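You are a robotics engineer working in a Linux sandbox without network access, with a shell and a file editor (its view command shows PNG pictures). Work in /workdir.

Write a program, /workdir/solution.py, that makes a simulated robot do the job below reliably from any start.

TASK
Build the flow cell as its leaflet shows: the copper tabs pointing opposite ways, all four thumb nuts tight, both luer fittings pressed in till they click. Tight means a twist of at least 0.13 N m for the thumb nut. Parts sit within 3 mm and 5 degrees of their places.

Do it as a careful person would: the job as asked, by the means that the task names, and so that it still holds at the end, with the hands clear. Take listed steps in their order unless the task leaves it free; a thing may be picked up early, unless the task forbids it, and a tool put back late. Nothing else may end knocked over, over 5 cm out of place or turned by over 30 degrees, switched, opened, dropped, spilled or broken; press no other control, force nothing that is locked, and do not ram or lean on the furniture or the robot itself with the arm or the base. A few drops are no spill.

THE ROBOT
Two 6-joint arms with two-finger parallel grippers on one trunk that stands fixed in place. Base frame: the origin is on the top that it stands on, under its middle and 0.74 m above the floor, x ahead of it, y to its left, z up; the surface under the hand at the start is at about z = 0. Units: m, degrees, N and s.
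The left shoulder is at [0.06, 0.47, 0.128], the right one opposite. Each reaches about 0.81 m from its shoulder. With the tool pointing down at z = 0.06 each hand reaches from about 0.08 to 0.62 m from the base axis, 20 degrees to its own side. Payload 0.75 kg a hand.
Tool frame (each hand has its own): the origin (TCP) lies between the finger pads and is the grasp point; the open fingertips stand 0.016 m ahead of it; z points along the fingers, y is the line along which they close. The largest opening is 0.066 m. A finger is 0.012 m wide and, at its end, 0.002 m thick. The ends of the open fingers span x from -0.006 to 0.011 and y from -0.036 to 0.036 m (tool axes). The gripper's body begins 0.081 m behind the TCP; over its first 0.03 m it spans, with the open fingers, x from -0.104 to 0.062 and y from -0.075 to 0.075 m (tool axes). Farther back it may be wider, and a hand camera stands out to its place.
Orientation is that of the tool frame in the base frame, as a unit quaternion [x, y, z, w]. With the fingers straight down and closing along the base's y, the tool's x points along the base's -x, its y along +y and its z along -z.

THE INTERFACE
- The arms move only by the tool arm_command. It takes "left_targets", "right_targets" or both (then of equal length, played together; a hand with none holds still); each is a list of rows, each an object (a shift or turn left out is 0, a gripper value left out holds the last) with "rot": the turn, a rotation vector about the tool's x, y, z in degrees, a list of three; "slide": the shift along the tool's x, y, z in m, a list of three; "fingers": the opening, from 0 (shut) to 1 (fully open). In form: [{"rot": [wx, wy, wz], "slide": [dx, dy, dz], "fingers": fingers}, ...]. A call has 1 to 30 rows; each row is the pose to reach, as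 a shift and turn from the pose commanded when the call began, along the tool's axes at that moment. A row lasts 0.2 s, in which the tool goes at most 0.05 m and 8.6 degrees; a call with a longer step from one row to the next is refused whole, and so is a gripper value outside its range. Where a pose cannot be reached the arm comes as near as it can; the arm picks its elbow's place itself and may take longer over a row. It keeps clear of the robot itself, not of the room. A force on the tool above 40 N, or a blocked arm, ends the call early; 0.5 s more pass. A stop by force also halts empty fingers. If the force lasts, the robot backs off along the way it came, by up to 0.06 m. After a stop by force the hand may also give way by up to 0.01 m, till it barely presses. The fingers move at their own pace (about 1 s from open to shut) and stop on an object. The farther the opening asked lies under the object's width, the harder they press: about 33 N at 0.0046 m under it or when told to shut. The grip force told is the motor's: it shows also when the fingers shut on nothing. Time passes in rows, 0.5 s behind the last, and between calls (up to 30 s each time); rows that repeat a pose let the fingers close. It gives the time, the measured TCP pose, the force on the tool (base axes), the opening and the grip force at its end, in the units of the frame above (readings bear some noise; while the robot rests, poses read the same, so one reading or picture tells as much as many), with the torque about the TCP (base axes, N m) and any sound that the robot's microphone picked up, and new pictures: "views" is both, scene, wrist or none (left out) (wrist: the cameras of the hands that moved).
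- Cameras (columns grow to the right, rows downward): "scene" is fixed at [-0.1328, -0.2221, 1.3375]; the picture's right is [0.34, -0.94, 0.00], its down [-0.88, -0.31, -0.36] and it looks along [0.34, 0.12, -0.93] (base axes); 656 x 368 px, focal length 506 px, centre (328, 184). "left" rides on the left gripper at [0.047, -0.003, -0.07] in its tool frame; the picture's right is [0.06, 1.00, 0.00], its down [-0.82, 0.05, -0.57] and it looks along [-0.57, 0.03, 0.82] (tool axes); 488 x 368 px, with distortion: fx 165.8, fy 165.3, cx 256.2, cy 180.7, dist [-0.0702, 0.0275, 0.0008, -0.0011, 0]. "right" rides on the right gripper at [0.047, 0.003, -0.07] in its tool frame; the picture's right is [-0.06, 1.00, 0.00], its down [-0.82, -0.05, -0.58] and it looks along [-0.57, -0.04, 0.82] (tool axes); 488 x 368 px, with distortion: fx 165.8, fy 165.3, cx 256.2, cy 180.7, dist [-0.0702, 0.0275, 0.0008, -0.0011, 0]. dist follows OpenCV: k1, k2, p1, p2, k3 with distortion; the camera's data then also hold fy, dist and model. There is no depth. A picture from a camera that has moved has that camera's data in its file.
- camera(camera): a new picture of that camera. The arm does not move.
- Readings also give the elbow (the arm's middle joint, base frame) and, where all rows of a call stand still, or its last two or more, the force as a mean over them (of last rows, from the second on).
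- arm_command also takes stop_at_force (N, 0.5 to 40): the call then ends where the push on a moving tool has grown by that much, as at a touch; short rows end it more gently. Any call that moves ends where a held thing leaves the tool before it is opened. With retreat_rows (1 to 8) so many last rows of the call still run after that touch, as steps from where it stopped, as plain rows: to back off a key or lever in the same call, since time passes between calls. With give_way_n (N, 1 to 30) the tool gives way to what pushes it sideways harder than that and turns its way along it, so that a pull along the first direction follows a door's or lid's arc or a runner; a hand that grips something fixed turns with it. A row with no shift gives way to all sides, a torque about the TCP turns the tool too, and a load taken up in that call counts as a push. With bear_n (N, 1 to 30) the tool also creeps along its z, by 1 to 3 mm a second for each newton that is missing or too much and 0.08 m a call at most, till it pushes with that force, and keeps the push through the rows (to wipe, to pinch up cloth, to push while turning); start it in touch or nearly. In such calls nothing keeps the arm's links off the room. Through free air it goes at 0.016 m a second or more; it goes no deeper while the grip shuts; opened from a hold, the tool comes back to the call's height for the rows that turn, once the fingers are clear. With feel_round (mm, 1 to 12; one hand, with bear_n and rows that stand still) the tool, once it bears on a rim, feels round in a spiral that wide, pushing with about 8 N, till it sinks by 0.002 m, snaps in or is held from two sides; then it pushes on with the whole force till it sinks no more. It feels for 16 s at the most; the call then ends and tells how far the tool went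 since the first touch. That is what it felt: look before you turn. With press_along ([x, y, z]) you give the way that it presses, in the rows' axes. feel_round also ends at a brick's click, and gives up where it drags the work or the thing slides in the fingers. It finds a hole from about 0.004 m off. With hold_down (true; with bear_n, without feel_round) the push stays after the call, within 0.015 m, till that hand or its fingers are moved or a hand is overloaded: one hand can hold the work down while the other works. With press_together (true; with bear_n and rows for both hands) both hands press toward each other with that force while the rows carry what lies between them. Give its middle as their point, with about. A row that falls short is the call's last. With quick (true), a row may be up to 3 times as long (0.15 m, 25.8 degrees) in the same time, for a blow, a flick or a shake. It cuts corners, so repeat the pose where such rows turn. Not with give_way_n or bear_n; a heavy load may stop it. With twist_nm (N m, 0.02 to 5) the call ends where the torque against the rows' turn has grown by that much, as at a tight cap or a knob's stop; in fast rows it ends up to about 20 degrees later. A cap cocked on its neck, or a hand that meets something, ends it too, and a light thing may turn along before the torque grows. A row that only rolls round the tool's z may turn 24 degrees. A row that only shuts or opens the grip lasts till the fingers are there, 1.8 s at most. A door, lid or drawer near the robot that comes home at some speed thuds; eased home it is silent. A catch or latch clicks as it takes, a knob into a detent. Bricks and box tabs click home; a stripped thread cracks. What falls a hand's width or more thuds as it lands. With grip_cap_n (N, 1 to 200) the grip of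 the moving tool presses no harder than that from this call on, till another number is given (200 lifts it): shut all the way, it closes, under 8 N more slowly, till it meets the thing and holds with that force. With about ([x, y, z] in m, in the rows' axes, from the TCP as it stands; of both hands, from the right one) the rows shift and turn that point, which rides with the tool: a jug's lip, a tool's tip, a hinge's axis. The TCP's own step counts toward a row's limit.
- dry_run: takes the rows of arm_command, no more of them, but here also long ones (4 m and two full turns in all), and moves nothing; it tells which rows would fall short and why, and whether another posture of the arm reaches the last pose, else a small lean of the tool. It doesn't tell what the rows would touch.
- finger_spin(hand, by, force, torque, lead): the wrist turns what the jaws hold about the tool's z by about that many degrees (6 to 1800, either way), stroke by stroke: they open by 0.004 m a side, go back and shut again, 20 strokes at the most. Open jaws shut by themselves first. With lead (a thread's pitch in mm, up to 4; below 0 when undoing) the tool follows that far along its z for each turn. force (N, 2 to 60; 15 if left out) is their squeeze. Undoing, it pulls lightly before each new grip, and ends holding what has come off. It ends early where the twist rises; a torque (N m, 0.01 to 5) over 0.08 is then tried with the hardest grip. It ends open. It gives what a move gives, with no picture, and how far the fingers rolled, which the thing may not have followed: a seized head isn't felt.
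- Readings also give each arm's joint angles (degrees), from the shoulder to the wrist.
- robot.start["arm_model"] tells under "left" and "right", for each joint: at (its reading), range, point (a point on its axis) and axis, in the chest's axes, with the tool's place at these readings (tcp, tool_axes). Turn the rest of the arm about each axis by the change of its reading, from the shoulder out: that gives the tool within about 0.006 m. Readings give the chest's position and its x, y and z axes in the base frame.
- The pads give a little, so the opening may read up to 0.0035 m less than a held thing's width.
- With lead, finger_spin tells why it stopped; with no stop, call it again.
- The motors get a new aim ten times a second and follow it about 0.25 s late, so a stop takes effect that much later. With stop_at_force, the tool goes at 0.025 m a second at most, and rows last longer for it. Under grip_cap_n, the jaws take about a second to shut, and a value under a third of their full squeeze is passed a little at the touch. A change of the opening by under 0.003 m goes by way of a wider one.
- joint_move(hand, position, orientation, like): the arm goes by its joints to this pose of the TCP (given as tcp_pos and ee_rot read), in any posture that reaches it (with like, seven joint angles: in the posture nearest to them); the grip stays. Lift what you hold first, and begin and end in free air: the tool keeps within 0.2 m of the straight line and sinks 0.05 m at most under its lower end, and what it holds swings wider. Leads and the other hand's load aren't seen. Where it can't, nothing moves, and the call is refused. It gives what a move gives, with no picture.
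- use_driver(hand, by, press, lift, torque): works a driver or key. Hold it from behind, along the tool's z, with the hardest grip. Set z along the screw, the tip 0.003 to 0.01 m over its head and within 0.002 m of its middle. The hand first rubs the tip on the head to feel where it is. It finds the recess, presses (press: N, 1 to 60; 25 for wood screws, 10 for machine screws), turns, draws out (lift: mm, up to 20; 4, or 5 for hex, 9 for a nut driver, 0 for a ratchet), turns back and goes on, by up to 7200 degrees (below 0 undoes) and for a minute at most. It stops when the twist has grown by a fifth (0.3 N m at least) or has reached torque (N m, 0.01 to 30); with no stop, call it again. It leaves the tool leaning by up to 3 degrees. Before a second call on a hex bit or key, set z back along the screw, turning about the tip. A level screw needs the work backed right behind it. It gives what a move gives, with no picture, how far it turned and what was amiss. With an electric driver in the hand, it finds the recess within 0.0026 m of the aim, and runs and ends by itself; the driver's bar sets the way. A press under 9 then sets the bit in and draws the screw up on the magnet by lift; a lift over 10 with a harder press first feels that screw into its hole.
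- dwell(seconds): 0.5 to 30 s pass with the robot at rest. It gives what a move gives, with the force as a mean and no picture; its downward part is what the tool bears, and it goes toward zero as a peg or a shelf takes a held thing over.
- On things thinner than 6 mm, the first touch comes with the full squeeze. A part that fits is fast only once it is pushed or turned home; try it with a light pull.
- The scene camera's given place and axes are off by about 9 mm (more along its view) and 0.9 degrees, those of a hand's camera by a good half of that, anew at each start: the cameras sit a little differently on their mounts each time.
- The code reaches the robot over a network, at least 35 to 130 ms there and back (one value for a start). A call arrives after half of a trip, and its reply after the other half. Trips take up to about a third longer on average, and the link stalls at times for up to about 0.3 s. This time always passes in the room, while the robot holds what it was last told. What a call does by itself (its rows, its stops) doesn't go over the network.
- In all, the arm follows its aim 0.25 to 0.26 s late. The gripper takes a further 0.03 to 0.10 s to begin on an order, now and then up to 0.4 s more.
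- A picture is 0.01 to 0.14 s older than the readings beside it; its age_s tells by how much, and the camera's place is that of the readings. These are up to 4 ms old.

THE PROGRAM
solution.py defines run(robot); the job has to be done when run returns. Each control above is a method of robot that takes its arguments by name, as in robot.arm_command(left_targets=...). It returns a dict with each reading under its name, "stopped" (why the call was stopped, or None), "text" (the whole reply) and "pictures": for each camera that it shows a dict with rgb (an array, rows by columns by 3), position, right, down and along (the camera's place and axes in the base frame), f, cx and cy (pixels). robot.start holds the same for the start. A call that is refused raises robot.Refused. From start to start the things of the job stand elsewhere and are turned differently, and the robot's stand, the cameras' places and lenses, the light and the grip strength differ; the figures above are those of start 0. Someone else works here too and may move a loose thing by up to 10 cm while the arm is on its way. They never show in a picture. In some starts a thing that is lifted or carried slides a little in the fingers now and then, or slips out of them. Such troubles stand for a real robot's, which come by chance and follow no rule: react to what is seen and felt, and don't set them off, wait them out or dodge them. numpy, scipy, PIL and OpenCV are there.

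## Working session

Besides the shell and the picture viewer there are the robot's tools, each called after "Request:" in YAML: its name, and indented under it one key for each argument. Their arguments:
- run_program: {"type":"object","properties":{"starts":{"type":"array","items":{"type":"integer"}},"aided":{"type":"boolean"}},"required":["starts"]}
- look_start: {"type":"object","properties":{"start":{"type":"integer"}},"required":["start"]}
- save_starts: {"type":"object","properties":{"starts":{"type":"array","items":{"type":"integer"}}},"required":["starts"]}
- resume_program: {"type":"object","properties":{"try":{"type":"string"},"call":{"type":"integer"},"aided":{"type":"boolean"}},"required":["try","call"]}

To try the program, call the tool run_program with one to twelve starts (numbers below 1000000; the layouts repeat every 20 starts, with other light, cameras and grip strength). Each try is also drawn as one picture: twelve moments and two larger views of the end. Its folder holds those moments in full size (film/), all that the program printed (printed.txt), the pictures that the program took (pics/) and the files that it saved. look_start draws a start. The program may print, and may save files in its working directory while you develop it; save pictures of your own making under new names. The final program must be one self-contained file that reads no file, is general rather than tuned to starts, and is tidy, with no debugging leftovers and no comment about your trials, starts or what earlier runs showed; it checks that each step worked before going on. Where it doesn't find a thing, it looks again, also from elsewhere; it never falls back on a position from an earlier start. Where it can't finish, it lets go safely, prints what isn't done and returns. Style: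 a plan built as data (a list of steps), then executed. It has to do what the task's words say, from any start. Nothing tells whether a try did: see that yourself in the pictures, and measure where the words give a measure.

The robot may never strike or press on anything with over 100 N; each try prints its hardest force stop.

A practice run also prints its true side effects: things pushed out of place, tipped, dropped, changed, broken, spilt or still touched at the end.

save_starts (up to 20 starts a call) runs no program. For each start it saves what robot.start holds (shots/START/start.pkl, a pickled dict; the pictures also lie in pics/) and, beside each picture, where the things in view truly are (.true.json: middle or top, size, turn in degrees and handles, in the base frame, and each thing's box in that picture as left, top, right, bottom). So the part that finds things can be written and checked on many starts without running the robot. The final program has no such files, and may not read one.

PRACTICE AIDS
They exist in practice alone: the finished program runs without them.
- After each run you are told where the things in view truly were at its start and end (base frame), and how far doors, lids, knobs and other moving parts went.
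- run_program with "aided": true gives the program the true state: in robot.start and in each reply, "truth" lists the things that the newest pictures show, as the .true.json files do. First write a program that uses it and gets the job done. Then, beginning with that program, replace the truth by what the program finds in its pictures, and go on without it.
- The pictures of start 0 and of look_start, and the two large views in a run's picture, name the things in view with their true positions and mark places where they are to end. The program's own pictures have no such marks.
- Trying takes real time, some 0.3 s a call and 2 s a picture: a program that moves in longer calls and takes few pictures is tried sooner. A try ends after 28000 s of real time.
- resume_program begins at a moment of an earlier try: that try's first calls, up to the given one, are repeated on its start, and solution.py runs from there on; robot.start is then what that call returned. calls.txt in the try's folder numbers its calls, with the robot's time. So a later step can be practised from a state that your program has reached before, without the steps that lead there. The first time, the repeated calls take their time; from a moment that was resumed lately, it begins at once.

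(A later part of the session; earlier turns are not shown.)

```bash
cd /workdir; cat src/c_view.py
```

```text
# ---------------------------------------------------------------- pictures

FAINT, PLAIN = 0.25, 0.5


@dataclass
class Fit:
    """Where a shape lies before a camera, the share of it in sight, and the share borne out."""
    pose: np.ndarray
    information: np.ndarray
    shown: float
    support: float


class View:
    """One picture with its lens, and what stands in the way in it."""

    def __init__(self, picture):
        self.rgb = np.asarray(picture["rgb"])[..., :3]
        self.image = cv2.GaussianBlur(self.rgb.astype(np.float32), (0, 0), 0.6)
        axes = np.column_stack([picture["right"], picture["down"], picture["along"]])
        self.pose = frame(picture["position"], Rotation.from_matrix(axes).as_matrix())
        self.focal = np.array([picture["f"], picture.get("fy", picture["f"])])
        self.centre = np.array([picture["cx"], picture["cy"]])
        self.lens = np.array(picture.get("dist", np.zeros(5)), float)
        self.clear = np.zeros(self.rgb.shape[:2], np.float32)
        self.clear[3:-3, 3:-3] = 1
        self.covers = []

    def pixels(self, points):
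        """Projects points that are given in the camera's frame."""
        depth = np.maximum(points[..., 2], 0.1 * np.abs(points[..., :2]).max(-1) + 1e-4)
        x, y = points[..., 0] / depth, points[..., 1] / depth
        k1, k2, p1, p2, k3 = self.lens
        r = x * x + y * y
        gain = 1 + r * (k1 + r * (k2 + r * k3))
        bent = [x * gain + 2 * p1 * x * y + p2 * (r + 2 * x * x),
                y * gain + 2 * p2 * x * y + p1 * (r + 2 * y * y)]
        return np.stack(bent, -1) * self.focal + self.centre

    @staticmethod
    def lookup(image, pixels, how=cv2.INTER_LINEAR):
        pixels = np.clip(pixels, -100, 2000).astype(np.float32)
        return cv2.remap(image, pixels[..., 0], pixels[..., 1], how)

    def block_out(self, outline):
        """Marks a polygon, given in the camera's frame, as hiding what is behind it."""
        rim = np.vstack([np.linspace(a, b, 6) for a, b in zip(outline, np.roll(outline, -1, 0))])
        cv2.fillPoly(self.clear, [np.clip(self.pixels(rim), -3000, 3000).astype(np.int32)], 0)

    def cover(self, pose, boxes, margin=0.0):
        """Marks boxes, given in the frame of a pose, as hiding what is in and behind them."""
        self.covers += [(inverse(self.pose) @ pose @ middle, half + margin) for middle, half in boxes]

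    def shows(self, points):
        """Which of the points, in the camera's frame, are in plain sight."""
        flat = points.reshape(-1, 3)
        seen = self.lookup(self.clear, self.pixels(points)).ravel() > 0.99
        for pose, half in self.covers:
            seen &= ~hidden(flat, np.zeros(3), pose, half)
        return seen.reshape(points.shape[:-1])

    def trace(self, pose, edges, reach):
        """Looks across each edge sample for the picture's edge: its place, normal and clarity."""
        pixels = self.pixels(apply(pose, edges[:, :3]))
        along = unit(self.pixels(apply(pose, edges[:, :3] + 1e-4 * edges[:, 3:6])) - pixels)
        normal = np.c_[along[:, 1], -along[:, 0]]
        steps = np.arange(-reach - 1, reach + 1.01, 0.5)
        profile = self.lookup(self.image, pixels[:, None] + steps[:, None] * normal[:, None],
                              cv2.INTER_CUBIC)
        change = profile[:, 2:] - profile[:, :-2]
        grey = change.mean(2)
        slope = np.sqrt(grey ** 2 + 4 * change.var(2)) * (grey * edges[:, 7:] <= 0)
        peak = (slope[:, 1:-1] >= slope[:, :-2]) & (slope[:, 1:-1] > slope[:, 2:])
        merit = peak * np.sqrt(slope[:, 1:-1]) * np.exp(-0.5 * (steps[2:-2] / reach) ** 2)
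        rows, best = np.arange(len(edges)), merit.argmax(1) + 1
        before, at, after = (slope[rows, best + i] for i in (-1, 0, 1))
        shift = np.clip(0.25 * (before - after) / np.minimum(before - 2 * at + after, -1e-6), -1, 1)
        contrast = at / (profile[rows, best + 1].mean(1) + 40)
        clarity = np.clip((contrast - 0.015) / 0.035, 0, 1) * peak.any(1)
        return pixels + (steps[best + 1] + shift)[:, None] * normal, normal, clarity

    def fit(self, pose, shape, spread, reaches=(5, 4, 3, 2, 1.5), start=None):
        """Lays a shape's edges on the picture's, near a pose known with the covariance spread."""
        first, prior = pose, np.linalg.inv(spread)
        pose = pose if start is None else start
        nudges = [twist(step) for step in np.eye(6) * 1e-5]
        for reach in reaches:
            edges = shape(inverse(pose)[:3, 3])
            whole = edges[:, 6].sum()
            edges = edges[self.shows(apply(pose, edges[None, :, :3]))[0] & (edges[:, 6] > 0)]
            if len(edges) < 8:
                return Fit(first, np.zeros((6, 6)), 0.0, 0.0)
            found, normal, clarity = self.trace(pose, edges, reach)
            for width in (0.6, 0.35, 0.35):
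                poses = [pose] + [pose @ nudge for nudge in nudges]
                pixels = self.pixels(np.stack([apply(each, edges[:, :3]) for each in poses]))
                misses = ((pixels - found) * normal).sum(2)
                miss, slope = misses[0], (misses[1:] - misses[0]).T / 1e-5
                weight = edges[:, 6] * clarity / (1 + (miss / (width * reach)) ** 2) ** 2
                weight /= 0.2 + 0.004 * weight.sum()
                information = slope.T @ (slope * weight[:, None])
                pull = slope.T @ (weight * miss) + prior @ untwist(inverse(first) @ pose)
                pose = pose @ twist(-np.linalg.solve(information + prior, pull))
        support = np.average(clarity * (np.abs(miss) < 0.9), weights=edges[:, 6])
        return Fit(pose, information, edges[:, 6].sum() / whole, support)

    def grope(self, pose, shape, spread, samples=1500, count=4):
        """Like fit, for a first pose that may be far off: tries the best of many poses round it."""
        steps = 1.3 * np.random.default_rng(0).multivariate_normal(np.zeros(6), spread, samples)
        poses = np.array([pose @ twist(step) for step in steps])
        edges = shape(inverse(pose)[:3, 3])
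        edges = edges[edges[:, 6] > 0.3]
        points = edges[:, :3] @ poses[:, :3, :3].transpose(0, 2, 1) + poses[:, None, :3, 3]
        pixels = self.pixels(points)
        along = self.pixels(points + 1e-4 * edges[:, 3:6] @ poses[:, :3, :3].transpose(0, 2, 1))
        x, y = np.moveaxis(unit(along - pixels), -1, 0)
        field = self.lookup(cv2.GaussianBlur(edge_directions(self.image), (0, 0), 1.2), pixels)
        seen = self.lookup(self.clear, pixels)
        agreement = (field[..., 0] * (y * y - x * x) - field[..., 1] * 2 * x * y) * seen
        scores = agreement.sum(1) / (seen.sum(1) + 0.2 * len(edges))
        starts = [pose, *poses[np.argsort(-scores)[:count]]]

        def merit(fit):
            step = untwist(inverse(pose) @ fit.pose)
            return fit.support * np.sqrt(fit.shown) - 0.008 * step @ np.linalg.solve(spread, step)

        return max((self.fit(pose, shape, spread, start=start) for start in starts), key=merit)

    def tab_is_opposite(self, pose):
        """Whether a copper plate's tab shows at the other end than its pose has it."""
        here, there = (self.fit(end, lambda eye: tab_edges(), spread_of(0.3, 0.3), (2, 1.5))
                       for end in (pose, pose @ level((0, 0, 0), 180)))
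        return (there.support - 0.5) * there.shown > (here.support - 0.5) * here.shown

    def shows_bore(self, pose):
        """Whether a luer's upper end has a dark bore, as its barb has and its stem has not."""
        line = np.linspace(-1, 1, 7) * MM
        spots = np.stack(np.meshgrid(line, line, HEIGHT["luer"]), -1).reshape(1, -1, 3)
        middle, rim = (self.lookup(self.image[..., 0], self.pixels(apply(pose, points)))
                       for points in (spots, spots + circle((0, 0), 0, 1.5 * MM, 8)[:, None, :3]))
        log("   bore", (middle / np.sort(rim, 0)[1]).min())  #dev
        return (middle / np.sort(rim, 0)[1]).min() < 0.95

    def way_up(self, pose):
        """Which kind a standing nut is: the top of an upturned one is ringed by its boss."""
        rays = circle((0, 0), 0, MM, 24)[:, None, :3] * np.linspace(4.2, 8.4, 9)[:, None]
        pixels = self.pixels(apply(pose, rays + (0, 0, HEIGHT["nut"])))
        light = np.log(self.lookup(self.image, pixels, cv2.INTER_CUBIC).mean(2) + 20)
        log("   ring", self.tag[0], round(np.percentile(np.ptp(detrend(light), axis=1), 70), 3), round(np.linalg.norm(pose[:3, 3]), 3))  #dev
        return "upturned nut" if np.percentile(np.ptp(detrend(light), axis=1), 70) > 0.115 else "nut"

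    def silhouette(self, pose, edges, shifts):
        """How well edges part a dark shape from a lighter ground, for each shift of the camera."""
        points = apply(pose, edges[:, :3]) - shifts[:, None]
        pixels = self.pixels(points)
        along = unit(self.pixels(points + 1e-4 * edges[:, 3:6] @ pose[:3, :3].T) - pixels)
        aside = 2.5 * np.stack([-along[..., 1], along[..., 0]], -1)
        light = cv2.GaussianBlur(np.log(self.image.max(2) + 30), (0, 0), 1.2)
        contrast = self.lookup(light, pixels + aside) - self.lookup(light, pixels - aside)
        return np.clip(contrast, -1, 1).mean(1)

    @cached_property
    def tones(self):
        """Lightness, redness and yellowness as logarithms, against the picture's plain grey."""
        logs = np.log(self.image + 4)
        light = logs.mean(2)
        plain = (np.ptp(logs, axis=2) < 0.25) & (self.clear > 0)
        logs -= np.median(logs[plain & (light >= np.percentile(light[plain], 35))], 0)
        return np.dstack([logs.mean(2), logs[..., 0] - logs[..., 1], logs[..., 1] - logs[..., 2]])

    def paint(self, kind):
        """How well each pixel has the colour of a kind of part, from zero to one."""
        light, red, yellow = np.moveaxis(self.tones, -1, 0)
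        strength = np.hypot(red, yellow)
        if kind not in HUES:
            dark = DARKNESS.get(kind)
            shade = ramp(light, dark + 0.25, dark) if dark else ramp(light, -0.4, -0.1)
            return (shade * ramp(strength, 0.19, 0.1)).astype(np.float32)
        off = np.abs(wrap(np.degrees(np.arctan2(yellow, red)) - HUES[kind]))
        paint = ramp(off, 22, 11) * ramp(strength, 0.1, 0.3)
        glare = ramp(self.image[..., 0] / self.image[..., 0].max(), 0.93, 0.97) * ramp(light, 0.1, 0.2)
        return np.maximum(paint, 0.8 * glare * (kind in SHINY)).astype(np.float32)

    def shows_colour(self, pose, plate, below):
        """Whether the face of a plate has its own colour rather than that of what lies below it."""
        grid = np.dstack(np.meshgrid(np.linspace(-42, 42, 29), np.linspace(-18, 18, 13))) * MM
        grid = grid[inset(plate.kind, grid) > 2 * MM]
        points = apply(pose, np.insert(grid, 2, HEIGHT[plate.kind], 1)[None])
        lead = self.lookup(self.paint(plate.kind) - self.paint(below.kind), self.pixels(points))
        log("   colour", plate.kind, round(np.average(lead, weights=self.shows(points) + 1e-6), 2))  #dev
        return np.average(lead, weights=self.shows(points) + 1e-6) > 0.1

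    def from_above(self, ground, z, size, grain):
        """Where a grid on the plane z of a frame lies in the picture, and where it is clear."""
        x, y = np.meshgrid(*(np.arange(-half, half + 1) * grain for half in size))
        points = apply(inverse(self.pose) @ ground, np.dstack([x, y, np.full_like(x, z)]))
        return self.pixels(points), cv2.erode(self.shows(points).astype(np.float32), np.ones((3, 3)))

    def match(self, part, ground, span, grain, count):
        """The poses round ground at which a part's outline and colour match best: (score, pose)."""
        faces = part.faces()
        radius = max(np.hypot(*face[:, :2].T).max() for face in faces)
        margin = int((radius + 0.009) / grain) + 1
        size = np.round(np.broadcast_to(span, 2) / grain).astype(int)
        grids = [self.from_above(ground, face[0, 2], size + margin, grain) for face in faces]
        fields = [edge_directions(self.lookup(self.image, pixels)) * clear[..., None] for pixels, clear in grids]
        paint = (self.lookup(self.paint(name_of(part.kind)), grids[0][0]) - 0.5) * grids[0][1]
        window = np.dstack(np.meshgrid(*[np.arange(-margin, margin + 1) * grain] * 2))
        symmetry = symmetry_of(part.kind)
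        yaws = np.linspace(0, symmetry, int(np.radians(symmetry) * radius / (2.4 * grain)) + 1, endpoint=False)
        whole, scores = sum(len(face) for face in faces), []
        for yaw in yaws:
            turn, total, seen = level((0, 0, 0), yaw), 0, 0
            for face, directions, (_, clear) in zip(faces, fields, grids):
                column, row = (np.round(apply(turn, face[:, :3])[:, :2] / grain).astype(int) + margin).T
                x, y = apply(turn, face[:, 3:6])[:, :2].T
                stencil = np.zeros((*window.shape[:2], 3))
                np.add.at(stencil, (row, column), np.c_[y * y - x * x, -2 * x * y, x * x + y * y])
                total = total + correlate(directions, stencil[..., :2])
                seen = seen + correlate(clear, stencil[..., 2])
            colour = correlate(paint, colour_stencil(part.kind, window @ turn[:2, :2]))
            scores.append((total / np.maximum(0.75 * seen + 0.25 * whole, 0.5 * whole) + colour) / 2)
        best, turns, found = np.max(scores, 0), np.argmax(scores, 0), []
        for _ in range(count):
            row, column = np.unravel_index(best.argmax(), best.shape)
            place = (np.array([column, row]) - size) * grain
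            found.append((best[row, column], ground @ level((*place, 0), yaws[turns[row, column]])))
            cv2.circle(best, (int(column), int(row)), int(max(0.6 * radius, 0.02) / grain), -1, -1)
        return found

    def clutter(self, kind, pose):
        """How unlike bare ground the surroundings of a part are: near one in the leaflet's drawings."""
        pixels, clear = self.from_above(pose, 0.016, (48, 36), 1.7 * MM)
        depth = inset(kind, np.dstack(np.mgrid[-36:37, -48:49][::-1]) * 1.7 * MM)
        ring = (depth < -9 * MM) & (depth > -30 * MM) & (clear > 0)
        if not ring.any():
            return 1.0
        edges = np.linalg.norm(edge_directions(self.lookup(self.image, pixels)), axis=2)
        return ramp(np.median(edges[ring]), 0.03, 0.2)

    def recognise(self, kind, middle, span, grain):
        """The parts of a kind round a place, best first.

        Flat ones must outmatch all other kinds; small ones are easily mistaken, so they must match better.
        """
        found = []
        for rival in FLAT if kind in FLAT else [kind]:
            ground, small = level((*middle, REST_HEIGHT * (rival in FLAT))), rival not in PLATES
            for score, pose in self.match(Part(rival, ground), ground, span, grain * (1 - 0.45 * small), 6):
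                found.append(Part(rival, pose, score - (small and 0.15 + 0.3 * self.clutter(rival, pose))))
        kept = []
        for part in sorted(found, key=lambda part: -part.score):
            if kind in ROUND or all(apart(part.pose, other.pose) > 0.045 for other in kept):
                kept.append(part)
        return [part for part in kept if part.kind == kind and part.score > FAINT]

    def blob(self, part):
        """The pixel in the middle of a nut's or luer's colour."""
        point = apply(inverse(self.pose) @ part.pose, (0, 0, 10 * MM))
        middle, radius = self.pixels(point), self.focal[0] * 19 * MM / point[2]
        paint, grid = self.paint(name_of(part.kind)) * self.clear, np.indices(self.clear.shape)[::-1].T
        for _ in range(4):
            middle = np.average(grid, (0, 1), paint.T * (np.linalg.norm(grid - middle, axis=2) < radius) + 1e-9)
        return middle

    def stances(self, part):
        """A nut or luer in each way that it may rest, scored by how well that fits the picture."""
        name, middle, found = name_of(part.kind), self.blob(part), []
        for kind in (name, *(kind for kind in TOPPLED if name_of(kind) == name)):
            for yaw in range(0, symmetry_of(kind), 12):
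                shape, pose = Part(kind, part.pose).edges, inverse(self.pose) @ level(part.pose[:3, 3], yaw)
                for _ in range(2):
                    outline = self.pixels(apply(pose, shape(inverse(pose)[:3, 3])[:, :3]))
                    moments = cv2.moments(cv2.convexHull(outline.astype(np.float32)))
                    miss = middle - np.array([moments["m10"], moments["m01"]]) / (moments["m00"] + 1e-9)
                    pose = frame((*(miss / self.focal * pose[2, 3]), 0)) @ pose
                fit = self.fit(pose, shape, spread_of(2, (0.3, 0.3, 4)), (3, 2, 1.5))
                found.append(Part(kind, self.pose @ fit.pose, fit.support))
        return found


def colour_stencil(kind, points):
    """Weights that ask for a part's colour inside its outline, and for none round it."""
    depth = inset(kind, points)
    inside, outside = 1.0 * (depth > 1.2 * MM), 1.0 * ((depth < -3 * MM) & (depth > -9 * MM))
    middle = 1 + 3 * (np.abs(points) < WINDOW).all(-1) * (kind in PLATES)
    return inside * middle / (inside * middle).sum() - outside * middle / (outside * middle).sum()


def correlate(image, stencil):
    return cv2.matchTemplate(image.astype(np.float32), stencil.astype(np.float32), cv2.TM_CCORR)


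def edge_directions(image):
    """For each pixel the doubled angle of the edge there, as a vector of length up to one."""
    grey = image.mean(2, keepdims=True)
    image = (grey + 2 * (image - grey)) / (cv2.blur(grey, (3, 3))[..., None] + 40)
    gx, gy = cv2.Sobel(image, -1, 1, 0) / 8, cv2.Sobel(image, -1, 0, 1) / 8
    xx, yy, xy = (gx * gx).mean(2), (gy * gy).mean(2), (gx * gy).mean(2)
    return cv2.GaussianBlur(np.dstack([xx - yy, 2 * xy]) / (xx + yy + 0.0008)[..., None], (0, 0), 0.7)


def spread_of(shifts, turns):
    """A covariance of poses from standard deviations in mm and degrees."""
    shifts, turns = np.broadcast_to(shifts, 3), np.broadcast_to(turns, 3)
    return np.diag(np.r_[shifts * MM, np.radians(turns)] ** 2)
```

```bash
cd /workdir; cat src/d_arm.py
```

```text
# ---------------------------------------------------------------- arms

LIVE_JOINTS = [0, 1, 3, 4, 5, 6]
UPPER_ARM, FOREARM, HAND, ELBOW_KINK = 0.306, 0.300, 0.200, np.radians(11.3)
LONGEST_REACH, SIDE_ROOM = 0.599, 0.09
FRICTION = np.radians([0.3, 0.55, 0.42, 0.15, 0.1, 0.33])
MISREAD = np.diag(np.radians([0.8, 0.6, 0.8, 2, 2, 3.5]) ** 2)
CARRY_HEIGHT = 0.135
LOOSELY = spread_of((8, 8, 0.7), (0.3, 0.3, 4))
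ON_TABLE_OR_MAT = spread_of((8, 8, 2.5), (0.3, 0.3, 6))
NUDGED = spread_of((2, 2, 0.2), (0.1, 0.1, 1))


class Chain:
    """The kinematics of one arm."""

    def __init__(self, model, chest):
        self.rest = np.radians(model["at"])[LIVE_JOINTS]
        self.limits = np.radians(model["range"])[LIVE_JOINTS]
        self.points = np.array(model["point"])[LIVE_JOINTS] + chest
        self.axes = unit(np.array(model["axis"])[LIVE_JOINTS])
        axes = Rotation.from_matrix(np.array(model["tool_axes"]).T).as_matrix()
        self.tool = frame(model["tcp"] + chest, axes)
        self.shoulder, self.side_room = self.points[1], SIDE_ROOM

    def forward(self, joints):
        """The tool's pose and its Jacobian."""
        pose, axes, points = np.eye(4), [], []
        for axis, point, angle in zip(self.axes, self.points, joints - self.rest):
            axes.append(pose[:3, :3] @ axis)
            points.append(apply(pose, point))
            turn = cv2.Rodrigues(axis * angle)[0]
            pose = pose @ frame(point - turn @ point, turn)
        pose = pose @ self.tool
        return pose, np.vstack([np.cross(axes, pose[:3, 3] - points).T, np.transpose(axes)])

    def solve(self, pose, joints=None):
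        """The joint angles for a pose, starting from the given ones."""
        joints = self.guess(pose) if joints is None else joints
        for _ in range(15):
            here, jacobian = self.forward(joints)
            turn = Rotation.from_matrix(pose[:3, :3] @ here[:3, :3].T).as_rotvec()
            miss = np.r_[pose[:3, 3] - here[:3, 3], turn]
            if np.abs(miss).max() < 1e-5:
                break
            step = np.linalg.solve(jacobian.T @ jacobian + 1e-6 * np.eye(6), jacobian.T @ miss)
            joints = joints + step / max(1.0, np.abs(step).max() / 0.4)
        return joints

    def wrist(self, pose):
        """From the shoulder to the wrist."""
        return pose[:3, 3] - HAND * pose[:3, 2] - self.shoulder

    def bearing(self, pose):
        x, y, _ = self.wrist(pose)
        return np.degrees(np.arctan2(y, x))

    def guess(self, pose):
        wrist = self.wrist(pose)
        span = np.clip(np.linalg.norm(wrist), 0.1, LONGEST_REACH)
        spread = np.arccos(span / (UPPER_ARM + FOREARM))
        slope = np.arctan2(np.hypot(*wrist[:2]), wrist[2])
        sense, bearing = self.axes[0, 2], self.bearing(pose)
        return np.array([sense * np.radians(bearing), slope - spread - ELBOW_KINK,
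                         2 * spread + ELBOW_KINK, 0, np.pi - slope - spread,
                         sense * np.radians(wrap(bearing - heading(pose)))])

    def overhang(self, pose):
        """How far the wrist or the upper arm stands out to the robot's side, where a wall may be."""
        wrist = self.wrist(pose)[:2] * np.sign(self.shoulder[1])
        return max(wrist[1] + 0.03, UPPER_ARM * np.sin(self.guess(pose)[1]) * unit(wrist)[1])

    def reckon_with(self, part):
        """Takes it that there is room for the wrist over a part that has been seen."""
        outward = (part.pose[1, 3] - self.shoulder[1]) * np.sign(self.shoulder[1])
        self.side_room = max(self.side_room, outward + 0.06)

    def tucked(self, pose, *needed):
        """The pose, shifted inward till the arm has room, or stands out no more than at a needed pose."""
        room = max([self.side_room, *map(self.overhang, needed)])
        while self.overhang(pose) > room:
            pose = frame((0, -2 * MM * np.sign(self.shoulder[1]), 0)) @ pose
        return pose

    def within_reach(self, pose):
        """The pose, shifted along the table to where the arm can work."""
        wrist = self.wrist(pose)
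        farthest = np.sqrt(max(LONGEST_REACH ** 2 - wrist[2] ** 2, 0.04))
        radius = np.hypot(*wrist[:2])
        shift = (np.clip(radius, 0.14, farthest) - radius) * unit(wrist[:2])
        return frame((*shift, 0)) @ pose

    def strain(self, pose):
        """Zero for a comfortable pose, one and more at the ends of reach or of a joint's range."""
        stretch = (np.linalg.norm(self.wrist(pose)) - 0.55) / (LONGEST_REACH - 0.55)
        if stretch >= 1:
            return stretch
        joints = self.solve(pose)
        room = np.minimum(joints - self.limits[:, 0], self.limits[:, 1] - joints).min()
        return max(0.0, stretch, (25 - np.degrees(room)) / 15, (30 - np.degrees(joints[4])) / 15,
                   (0.19 - np.hypot(*self.wrist(pose)[:2])) / 0.05,
                   (self.overhang(pose) - self.side_room + 0.03) / 0.06)


class Arm:
    """One arm and its camera.

    The motors read the joints wrongly by steady offsets and the camera sits off its stated
    place. Both errors are learnt from what the camera sees (a Kalman filter), so that all
    poses given to and taken from this class are true ones.
    """

    def __init__(self, robot, side):
        self.robot, self.side = robot, side
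        start = robot.start
        self.chain = Chain(start["arm_model"][side], np.array(start["chest position"]))
        self.offsets, self.sag, self.sense = np.zeros(6), np.zeros(6), np.zeros(6)
        self.sounds, self.idle = "", 0.0
        self.take(start)
        self.aim = self.read
        self.mount = inverse(self.read) @ View(start["pictures"][side]).pose
        self.doubt = np.zeros((18, 18))
        self.doubt[:6, :6] = MISREAD
        self.doubt[6:12, 6:12] = spread_of(5, 0.4)
        self.seen_from = self.joints
        self.load = self.hold = None

    # ---- state

    def take(self, reply):
        side = self.side
        turn = Rotation.from_quat(reply[side + "_ee_rot"]).as_matrix()
        self.read = frame(reply[side + "_tcp_pos"], turn)
        self.joints = self.chain.solve(self.read, np.radians(reply[side + "_joint angles"])[LIVE_JOINTS])
        self.opening, self.push = reply[side + "_grip_width"], reply[side + "_wrist_force"][2]
        self.torque = -np.dot(reply[side + "_torque"], turn[:, 2])
        self.sounds += reply.get("heard") or ""
        self.reply = reply

    @property
    def pose(self):
        return self.chain.forward(self.joints + self.offsets)[0]

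    def upright(self, place, rolled=0.0):
        """The pose that points straight down at a place, with the wrist rolled by so much."""
        return pointing_down(place, self.chain.bearing(pointing_down(place)) - rolled)

    def joints_for(self, pose, near=None):
        near = self.joints if near is None else near
        return self.chain.solve(pose, near + self.offsets) - self.offsets

    def aim_for(self, joints, sense):
        """The command under which joints that move the given ways get to these angles."""
        return self.chain.forward(joints + self.sag + sense * FRICTION)[0]

    # ---- motion

    def send(self, aims, opening=None, **options):
        """Plays commanded poses, a row each; tells whether they ran to their end."""
        self.sense = np.zeros(6)
        for first in range(0, len(aims), 20):
            rows = []
            for aim in aims[first:first + 20]:
                step = untwist(inverse(self.aim) @ aim)
                rows.append({"slide": step[:3].tolist(), "rot": np.degrees(step[3:]).tolist()})
                if opening is not None:
                    rows[-1]["fingers"] = float(np.clip(opening / FULL_OPENING, 0, 1))
            self.take(self.robot.arm_command(**{self.side + "_targets": rows}, **options))
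            self.aim = self.read if self.reply["stopped"] else aim
            if not self.reply["stopped"] and f"(row {len(rows)}:" in self.reply["text"]:
                self.aim = self.aim_for(self.joints, 0)
            if self.load and self.opening < width_of(self.load.kind) - 6 * MM:
                part, self.load = self.load, None
                log("   DROP", part.kind, "from", xyz(part.pose), "at", xyz(self.pose), self.reply.get("heard"), self.reply["stopped"])  #dev
                raise Dropped(f"the {part.kind} slipped out of the fingers")
            if self.reply["stopped"]:
                return False
        return True

    def follow(self, poses, opening=None, free=True, **options):
        """Goes through true poses, leading each joint by its friction."""
        path = [self.joints]
        for pose in poses:
            path.append(self.joints_for(self.chain.within_reach(pose), path[-1]))
        sense, aims = self.sense, [self.aim]
        for before, joints in zip(path, path[1:]):
            moving = np.abs(path[-1] - path[0]) + np.abs(joints - before) > np.radians(0.15)
            sense = np.where(moving & (joints != before), np.sign(joints - before), sense)
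            aims += in_rows(aims[-1], self.aim_for(joints, sense))
        done = self.send(aims[1:] + aims[-1:], opening, **options)
        if done:
            self.sense = sense
            if free:
                gain = 0.5 * (np.abs(path[-1] - path[max(len(path) - 4, 0)]) > np.radians(1))
                self.sag = np.clip(self.sag + gain * (path[-1] - self.joints), -0.03, 0.03)
        return done

    def glide(self, goal, step=0.02, **options):
        """A straight move."""
        here = self.pose
        way = untwist(inverse(here) @ goal)
        count = int(max(np.linalg.norm(way[:3]) / step, np.linalg.norm(way[3:]) / 0.12)) + 1
        shares = np.arange(1, count + 1) / count
        return self.follow([between(here, goal, share) for share in shares], **options)

    def bend_elbow(self):
        """Draws the hand in by the joints, since a straight elbow may fold the wrong way along a line."""
        goal = frame((*-0.05 * unit(self.chain.wrist(self.read)[:2]), 0)) @ self.read
        like = np.insert(np.degrees(self.chain.solve(goal)), 2, 0)
        self.take(self.robot.joint_move(hand=self.side, position=goal[:3, 3].tolist(), like=like.tolist(),
                                        orientation=Rotation.from_matrix(goal[:3, :3]).as_quat().tolist()))
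        self.aim, self.sense = self.read if self.reply["stopped"] else goal, np.zeros(6)

    def travel(self, goal, opening=None):
        """Goes up to carrying height, across and down, turning the way the wrist allows."""
        if self.joints[2] < ELBOW_KINK + np.radians(7):
            self.bend_elbow()
        chain, here = self.chain, self.pose
        goal = chain.within_reach(goal)
        height = max(CARRY_HEIGHT, min(here[2, 3], goal[2, 3]))
        first, last = (raised(end, max(height - end[2, 3], 0)) for end in (here, goal))
        yaws = [chain.bearing(end) + wrap(heading(end) - chain.bearing(end)) for end in (first, last)]
        leans = [level((0, 0, 0), -yaw) @ frame(rotation=end[:3, :3])
                 for yaw, end in zip(yaws, (first, last))]
        turn = abs(yaws[1] - yaws[0]) + abs(lean(first) - lean(last))
        count = int(max(np.linalg.norm(last[:3, 3] - first[:3, 3]) / 0.035, turn / 7)) + 1
        poses = climb(here, first)
        for share in np.arange(1, count + 1) / count:
            place = first[:3, 3] + share * (last[:3, 3] - first[:3, 3])
            poses.append(level(place, yaws[0] + share * (yaws[1] - yaws[0])) @ between(*leans, share))
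        poses += poses[-1:] + climb(last, goal)
        return self.follow([chain.tucked(pose, here, first, last, goal) for pose in poses], opening)

    def run_up(self, goal, beyond=0.0):
        """Draws back upward and eases down to a pose, so that all joints slide as they arrive.

        With beyond, it then goes on straight down by so much.
        """
        joints = self.joints_for(goal)
        rise = self.joints_for(raised(goal, 0.01), joints) - joints
        side = np.where(np.abs(rise) > np.radians(0.25), np.sign(rise), -self.sense + (self.sense == 0))
        back = rise + side * np.maximum(np.radians(0.6) - np.abs(rise), 0)
        path = [joints + share * back for share in (0.85, 0.7, 0.55, 0.4, 0.27, 0.15, 0.06, 0)]
        path += [joints - rise * depth / 0.01 for depth in np.linspace(0, beyond, int(beyond / 0.0015) + 2)[1:]]
        aims = [self.aim]
        for step, sense in [(joints + back, side)] * 2 + [(step, -side) for step in path]:
            aims += in_rows(aims[-1], self.aim_for(step, sense))
        done = self.send(aims[1:])
        self.sense = -side * done
        return joints

    def settle(self, goal, tolerance=0.7 * MM, tries=5):
        """Comes to rest at a pose, trying over again till it is close enough.

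        The joints stick, so they cannot creep there; but a run-up ends much the same each time.
        """
        for attempt in range(tries):
            joints = self.run_up(goal)
            if self.reply["stopped"]:
                return False
            self.idle, miss = self.push, self.pose[:3, 3] - goal[:3, 3]
            gain = 0.9 if np.linalg.norm(miss) > 2.5 * MM else max(0.7 / (1 + attempt / 2), 0.35)
            self.sag = np.clip(self.sag + gain * (joints - self.joints), -0.03, 0.03)
            log("   settle", attempt, miss * 1000, round(wrap(heading(self.pose) - heading(goal)), 1))  #dev
            if np.hypot(*miss[:2]) < tolerance and abs(miss[2]) < 2 * MM:
                return True
        return False

    def sink(self, height, push):
        """Goes on down to a height, or till the tool bears harder by push than when it settled."""
        left = self.pose[2, 3] - height + 6 * MM
        while self.push < self.idle + push and left > 0 and self.pose[2, 3] > height + 1.5 * MM:
            way, sense = min(self.pose[2, 3] - height, 4 * MM), self.sense
            if not self.send([raised(self.aim, -way * share) for share in (0.33, 0.66, 1, 1)]):
                return
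            self.sense, left = sense, left - way

    def fingers(self, opening):
        sense = self.sense
        self.send([self.aim], opening)
        self.sense = sense

    @property
    def rolled(self):
        """The last joint's angle in degrees, counted round the tool's z."""
        return np.degrees(self.joints[5]) * np.sign(self.chain.axes[5] @ self.chain.tool[:3, 2])

    def roll(self, by, step=23, **options):
        """Turns the tool round its z."""
        count = int(np.ceil(abs(by) / step))
        return self.send([self.aim @ level((0, 0, 0), by * (i + 1) / count) for i in range(count)], **options)

    def wring(self):
        """Turns the tool on a little, and tells the torque that it takes."""
        self.roll(6, 2)
        return self.torque

    # ---- sight

    def look(self):
        """A picture from the hand, with the fingers and the load marked as being in the way."""
        view = View(self.robot.camera(camera=self.side)["pictures"][self.side])
        view.pose = self.pose @ self.mount
        for outline in finger_outlines(self.opening):
            view.block_out(apply(inverse(self.mount), outline))
        if self.load:
            self.study_load(view)
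        self.drift()
        return view

    def study_load(self, view):
        """Measures how the load sits in the fingers, and marks it as being in the way."""
        shape, pose = self.load.outline, inverse(self.mount) @ self.hold
        if self.load.kind in PLATES:
            fit = view.fit(pose, shape, spread_of(1, 3))
        else:
            fit = view.fit(pose, shape, spread_of(0.25, 0.3), (2, 1.5, 1.5))
        if fit.support < 0.75:
            wide = view.grope(pose, shape, spread_of((3, 1, 3), (2, 6, 1)))
            log("   grope", round(fit.support, 2), round(wide.support, 2))  #dev
            fit = wide if wide.support > fit.support + 0.1 else fit
        log("   load", round(fit.support, 2), round(fit.shown, 2), show(inverse(self.hold) @ self.mount @ fit.pose))  #dev
        if fit.support > 0.55:
            self.hold = self.mount @ fit.pose
        view.cover(self.pose @ self.hold, self.load.boxes())

    def find_mount(self, views):
        """Learns where the camera sits from the fingers in its pictures: (view, opening) pairs."""
        line = np.arange(-21, 21.1, 1.5) * MM
        shifts = np.stack(np.meshgrid(line, line, line), -1).reshape(-1, 3)
        scores = sum(view.silhouette(inverse(self.mount), finger_edges(opening)[::2], shifts)
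                     for view, opening in views)
        for _ in range(8):
            shift = shifts[scores.argmax()]
            scores[np.linalg.norm(shifts - shift, axis=1) < 3 * MM] = -np.inf
            tool, spread, support = inverse(self.mount @ frame(shift)), spread_of(3, 0.3), 1.0
            for view, opening in views:
                fit = view.fit(tool, lambda eye: finger_edges(opening), spread)
                tool, spread = fit.pose, np.linalg.inv(np.linalg.inv(spread) + fit.information)
                support = min(support, fit.support)
            log("   mount", _, round(support, 2))  #dev
            if support > 0.75:
                self.mount = inverse(tool)
                self.doubt[6:12, 6:12] = spread_of(0.4, 0.3)
                return True
        return False

    def expect(self, spread):
        """Begins to watch another part, whose pose is known with the covariance spread."""
        self.doubt[12:, :] = self.doubt[:, 12:] = 0
        self.doubt[12:, 12:] = spread

    def waver(self):
        """Trusts what was learnt less, as the watched part didn't show where it should."""
        self.doubt[:6, :6] += MISREAD / 2
        self.doubt[12:, 12:] += 4 * NUDGED

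    def sensitivity(self, pose):
        """How a part's pose before the camera changes with each quantity that is learnt."""
        tool, jacobian = self.chain.forward(self.joints + self.offsets)
        camera = tool @ self.mount
        axes = np.c_[jacobian[3:], np.zeros((3, 3)), camera[:3, :3]]
        shifts = np.c_[jacobian[:3], camera[:3, :3], np.zeros((3, 3))]
        pivots = np.array([tool[:3, 3]] * 6 + [camera[:3, 3]] * 6)
        shifts = shifts + np.cross(axes.T, pose[:3, 3] - pivots).T
        back = pose[:3, :3].T
        return np.c_[-np.vstack([back @ shifts, back @ axes]), np.eye(6)]

    def drift(self):
        """Lets the offsets grow less certain with the way that the joints have gone."""
        way = np.abs(self.joints - self.seen_from)
        way = np.minimum(way + 0.2 * way.sum(), 1.0)
        self.doubt[:6, :6] += np.diag((np.radians(0.02) + 0.003 * way) ** 2)
        self.seen_from = self.joints

    def behold(self, view, part, pose, least=0.7):
        """Searches a picture for the watched part round a pose; tells whether it shows plainly.

        The less of it is in sight, the better that has to fit.
        """
        slope = self.sensitivity(pose)
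        fit = view.grope(inverse(view.pose) @ pose, part.edges, slope @ self.doubt @ slope.T)
        if fit.support < max(least, 1.2 - 0.8 * fit.shown):
            log("   NOT SEEN", part.kind, round(fit.support, 2), round(fit.shown, 2))  #dev
            return False
        self.learn(view, part, pose, fit)
        if part.kind == "copper" and view.tab_is_opposite(fit.pose):
            part.pose = part.pose @ level((0, 0, 0), 180)
            self.expect(LOOSELY)
            log("   TAB FLIPPED")  #dev
        return True

    def glimpse(self, view, part):
        """Learns what it can from the little that may show of a part, which may have been nudged.

        Tells whether the picture leaves it credible that the part is there.
        """
        slope = self.sensitivity(part.pose)
        for _ in range(2):
            fit = view.grope(inverse(view.pose) @ part.pose, part.edges, slope @ self.doubt @ slope.T, 700)
            if fit.support > 0.75 or fit.shown < 0.1:
                break
            self.doubt[12:, 12:] += NUDGED
        if fit.support > 0.65:
            self.learn(view, part, part.pose, fit)
        if fit.support <= 0.65: log("   NOT SEEN glimpse", part.kind, round(fit.support, 2), round(fit.shown, 2))  #dev
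        return fit.support > 0.55 or fit.shown < 0.1

    def learn(self, view, part, pose, fit):
        """Updates the calibration and the watched part's pose from a fit that began at pose."""
        slope = self.sensitivity(pose)
        spread = slope @ self.doubt @ slope.T
        gain = self.doubt @ slope.T @ np.linalg.inv(spread)
        change = gain @ untwist(inverse(pose) @ view.pose @ fit.pose)
        left = np.linalg.inv(np.linalg.inv(spread) + fit.information)
        self.doubt = self.doubt - gain @ (spread - left) @ gain.T
        self.offsets = self.offsets + change[:6]
        log("   learn", part.kind, round(fit.support, 2), round(fit.shown, 2), "innov", show(inverse(pose) @ view.pose @ fit.pose), "offs", np.degrees(self.offsets), "sd", np.sqrt(np.diag(left))[:3] * 1e3)  #dev
        self.mount = self.mount @ twist(change[6:12])
        view.pose = self.pose @ self.mount
        part.pose = view.pose @ fit.pose
        log("      ->", xyz(part.pose))  #dev


def in_rows(start, goal):
    """Splits a commanded step into rows that are short enough."""
    way = untwist(inverse(start) @ goal)
    count = int(max(np.linalg.norm(way[:3]) / 0.047, np.degrees(np.linalg.norm(way[3:])) / 8.2)) + 1
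    return [between(start, goal, (i + 1) / count) for i in range(count)]


def climb(start, goal):
    count = int(np.ceil(abs(goal[2, 3] - start[2, 3]) / 0.025))
    return [between(start, goal, (i + 1) / count) for i in range(count)]
```

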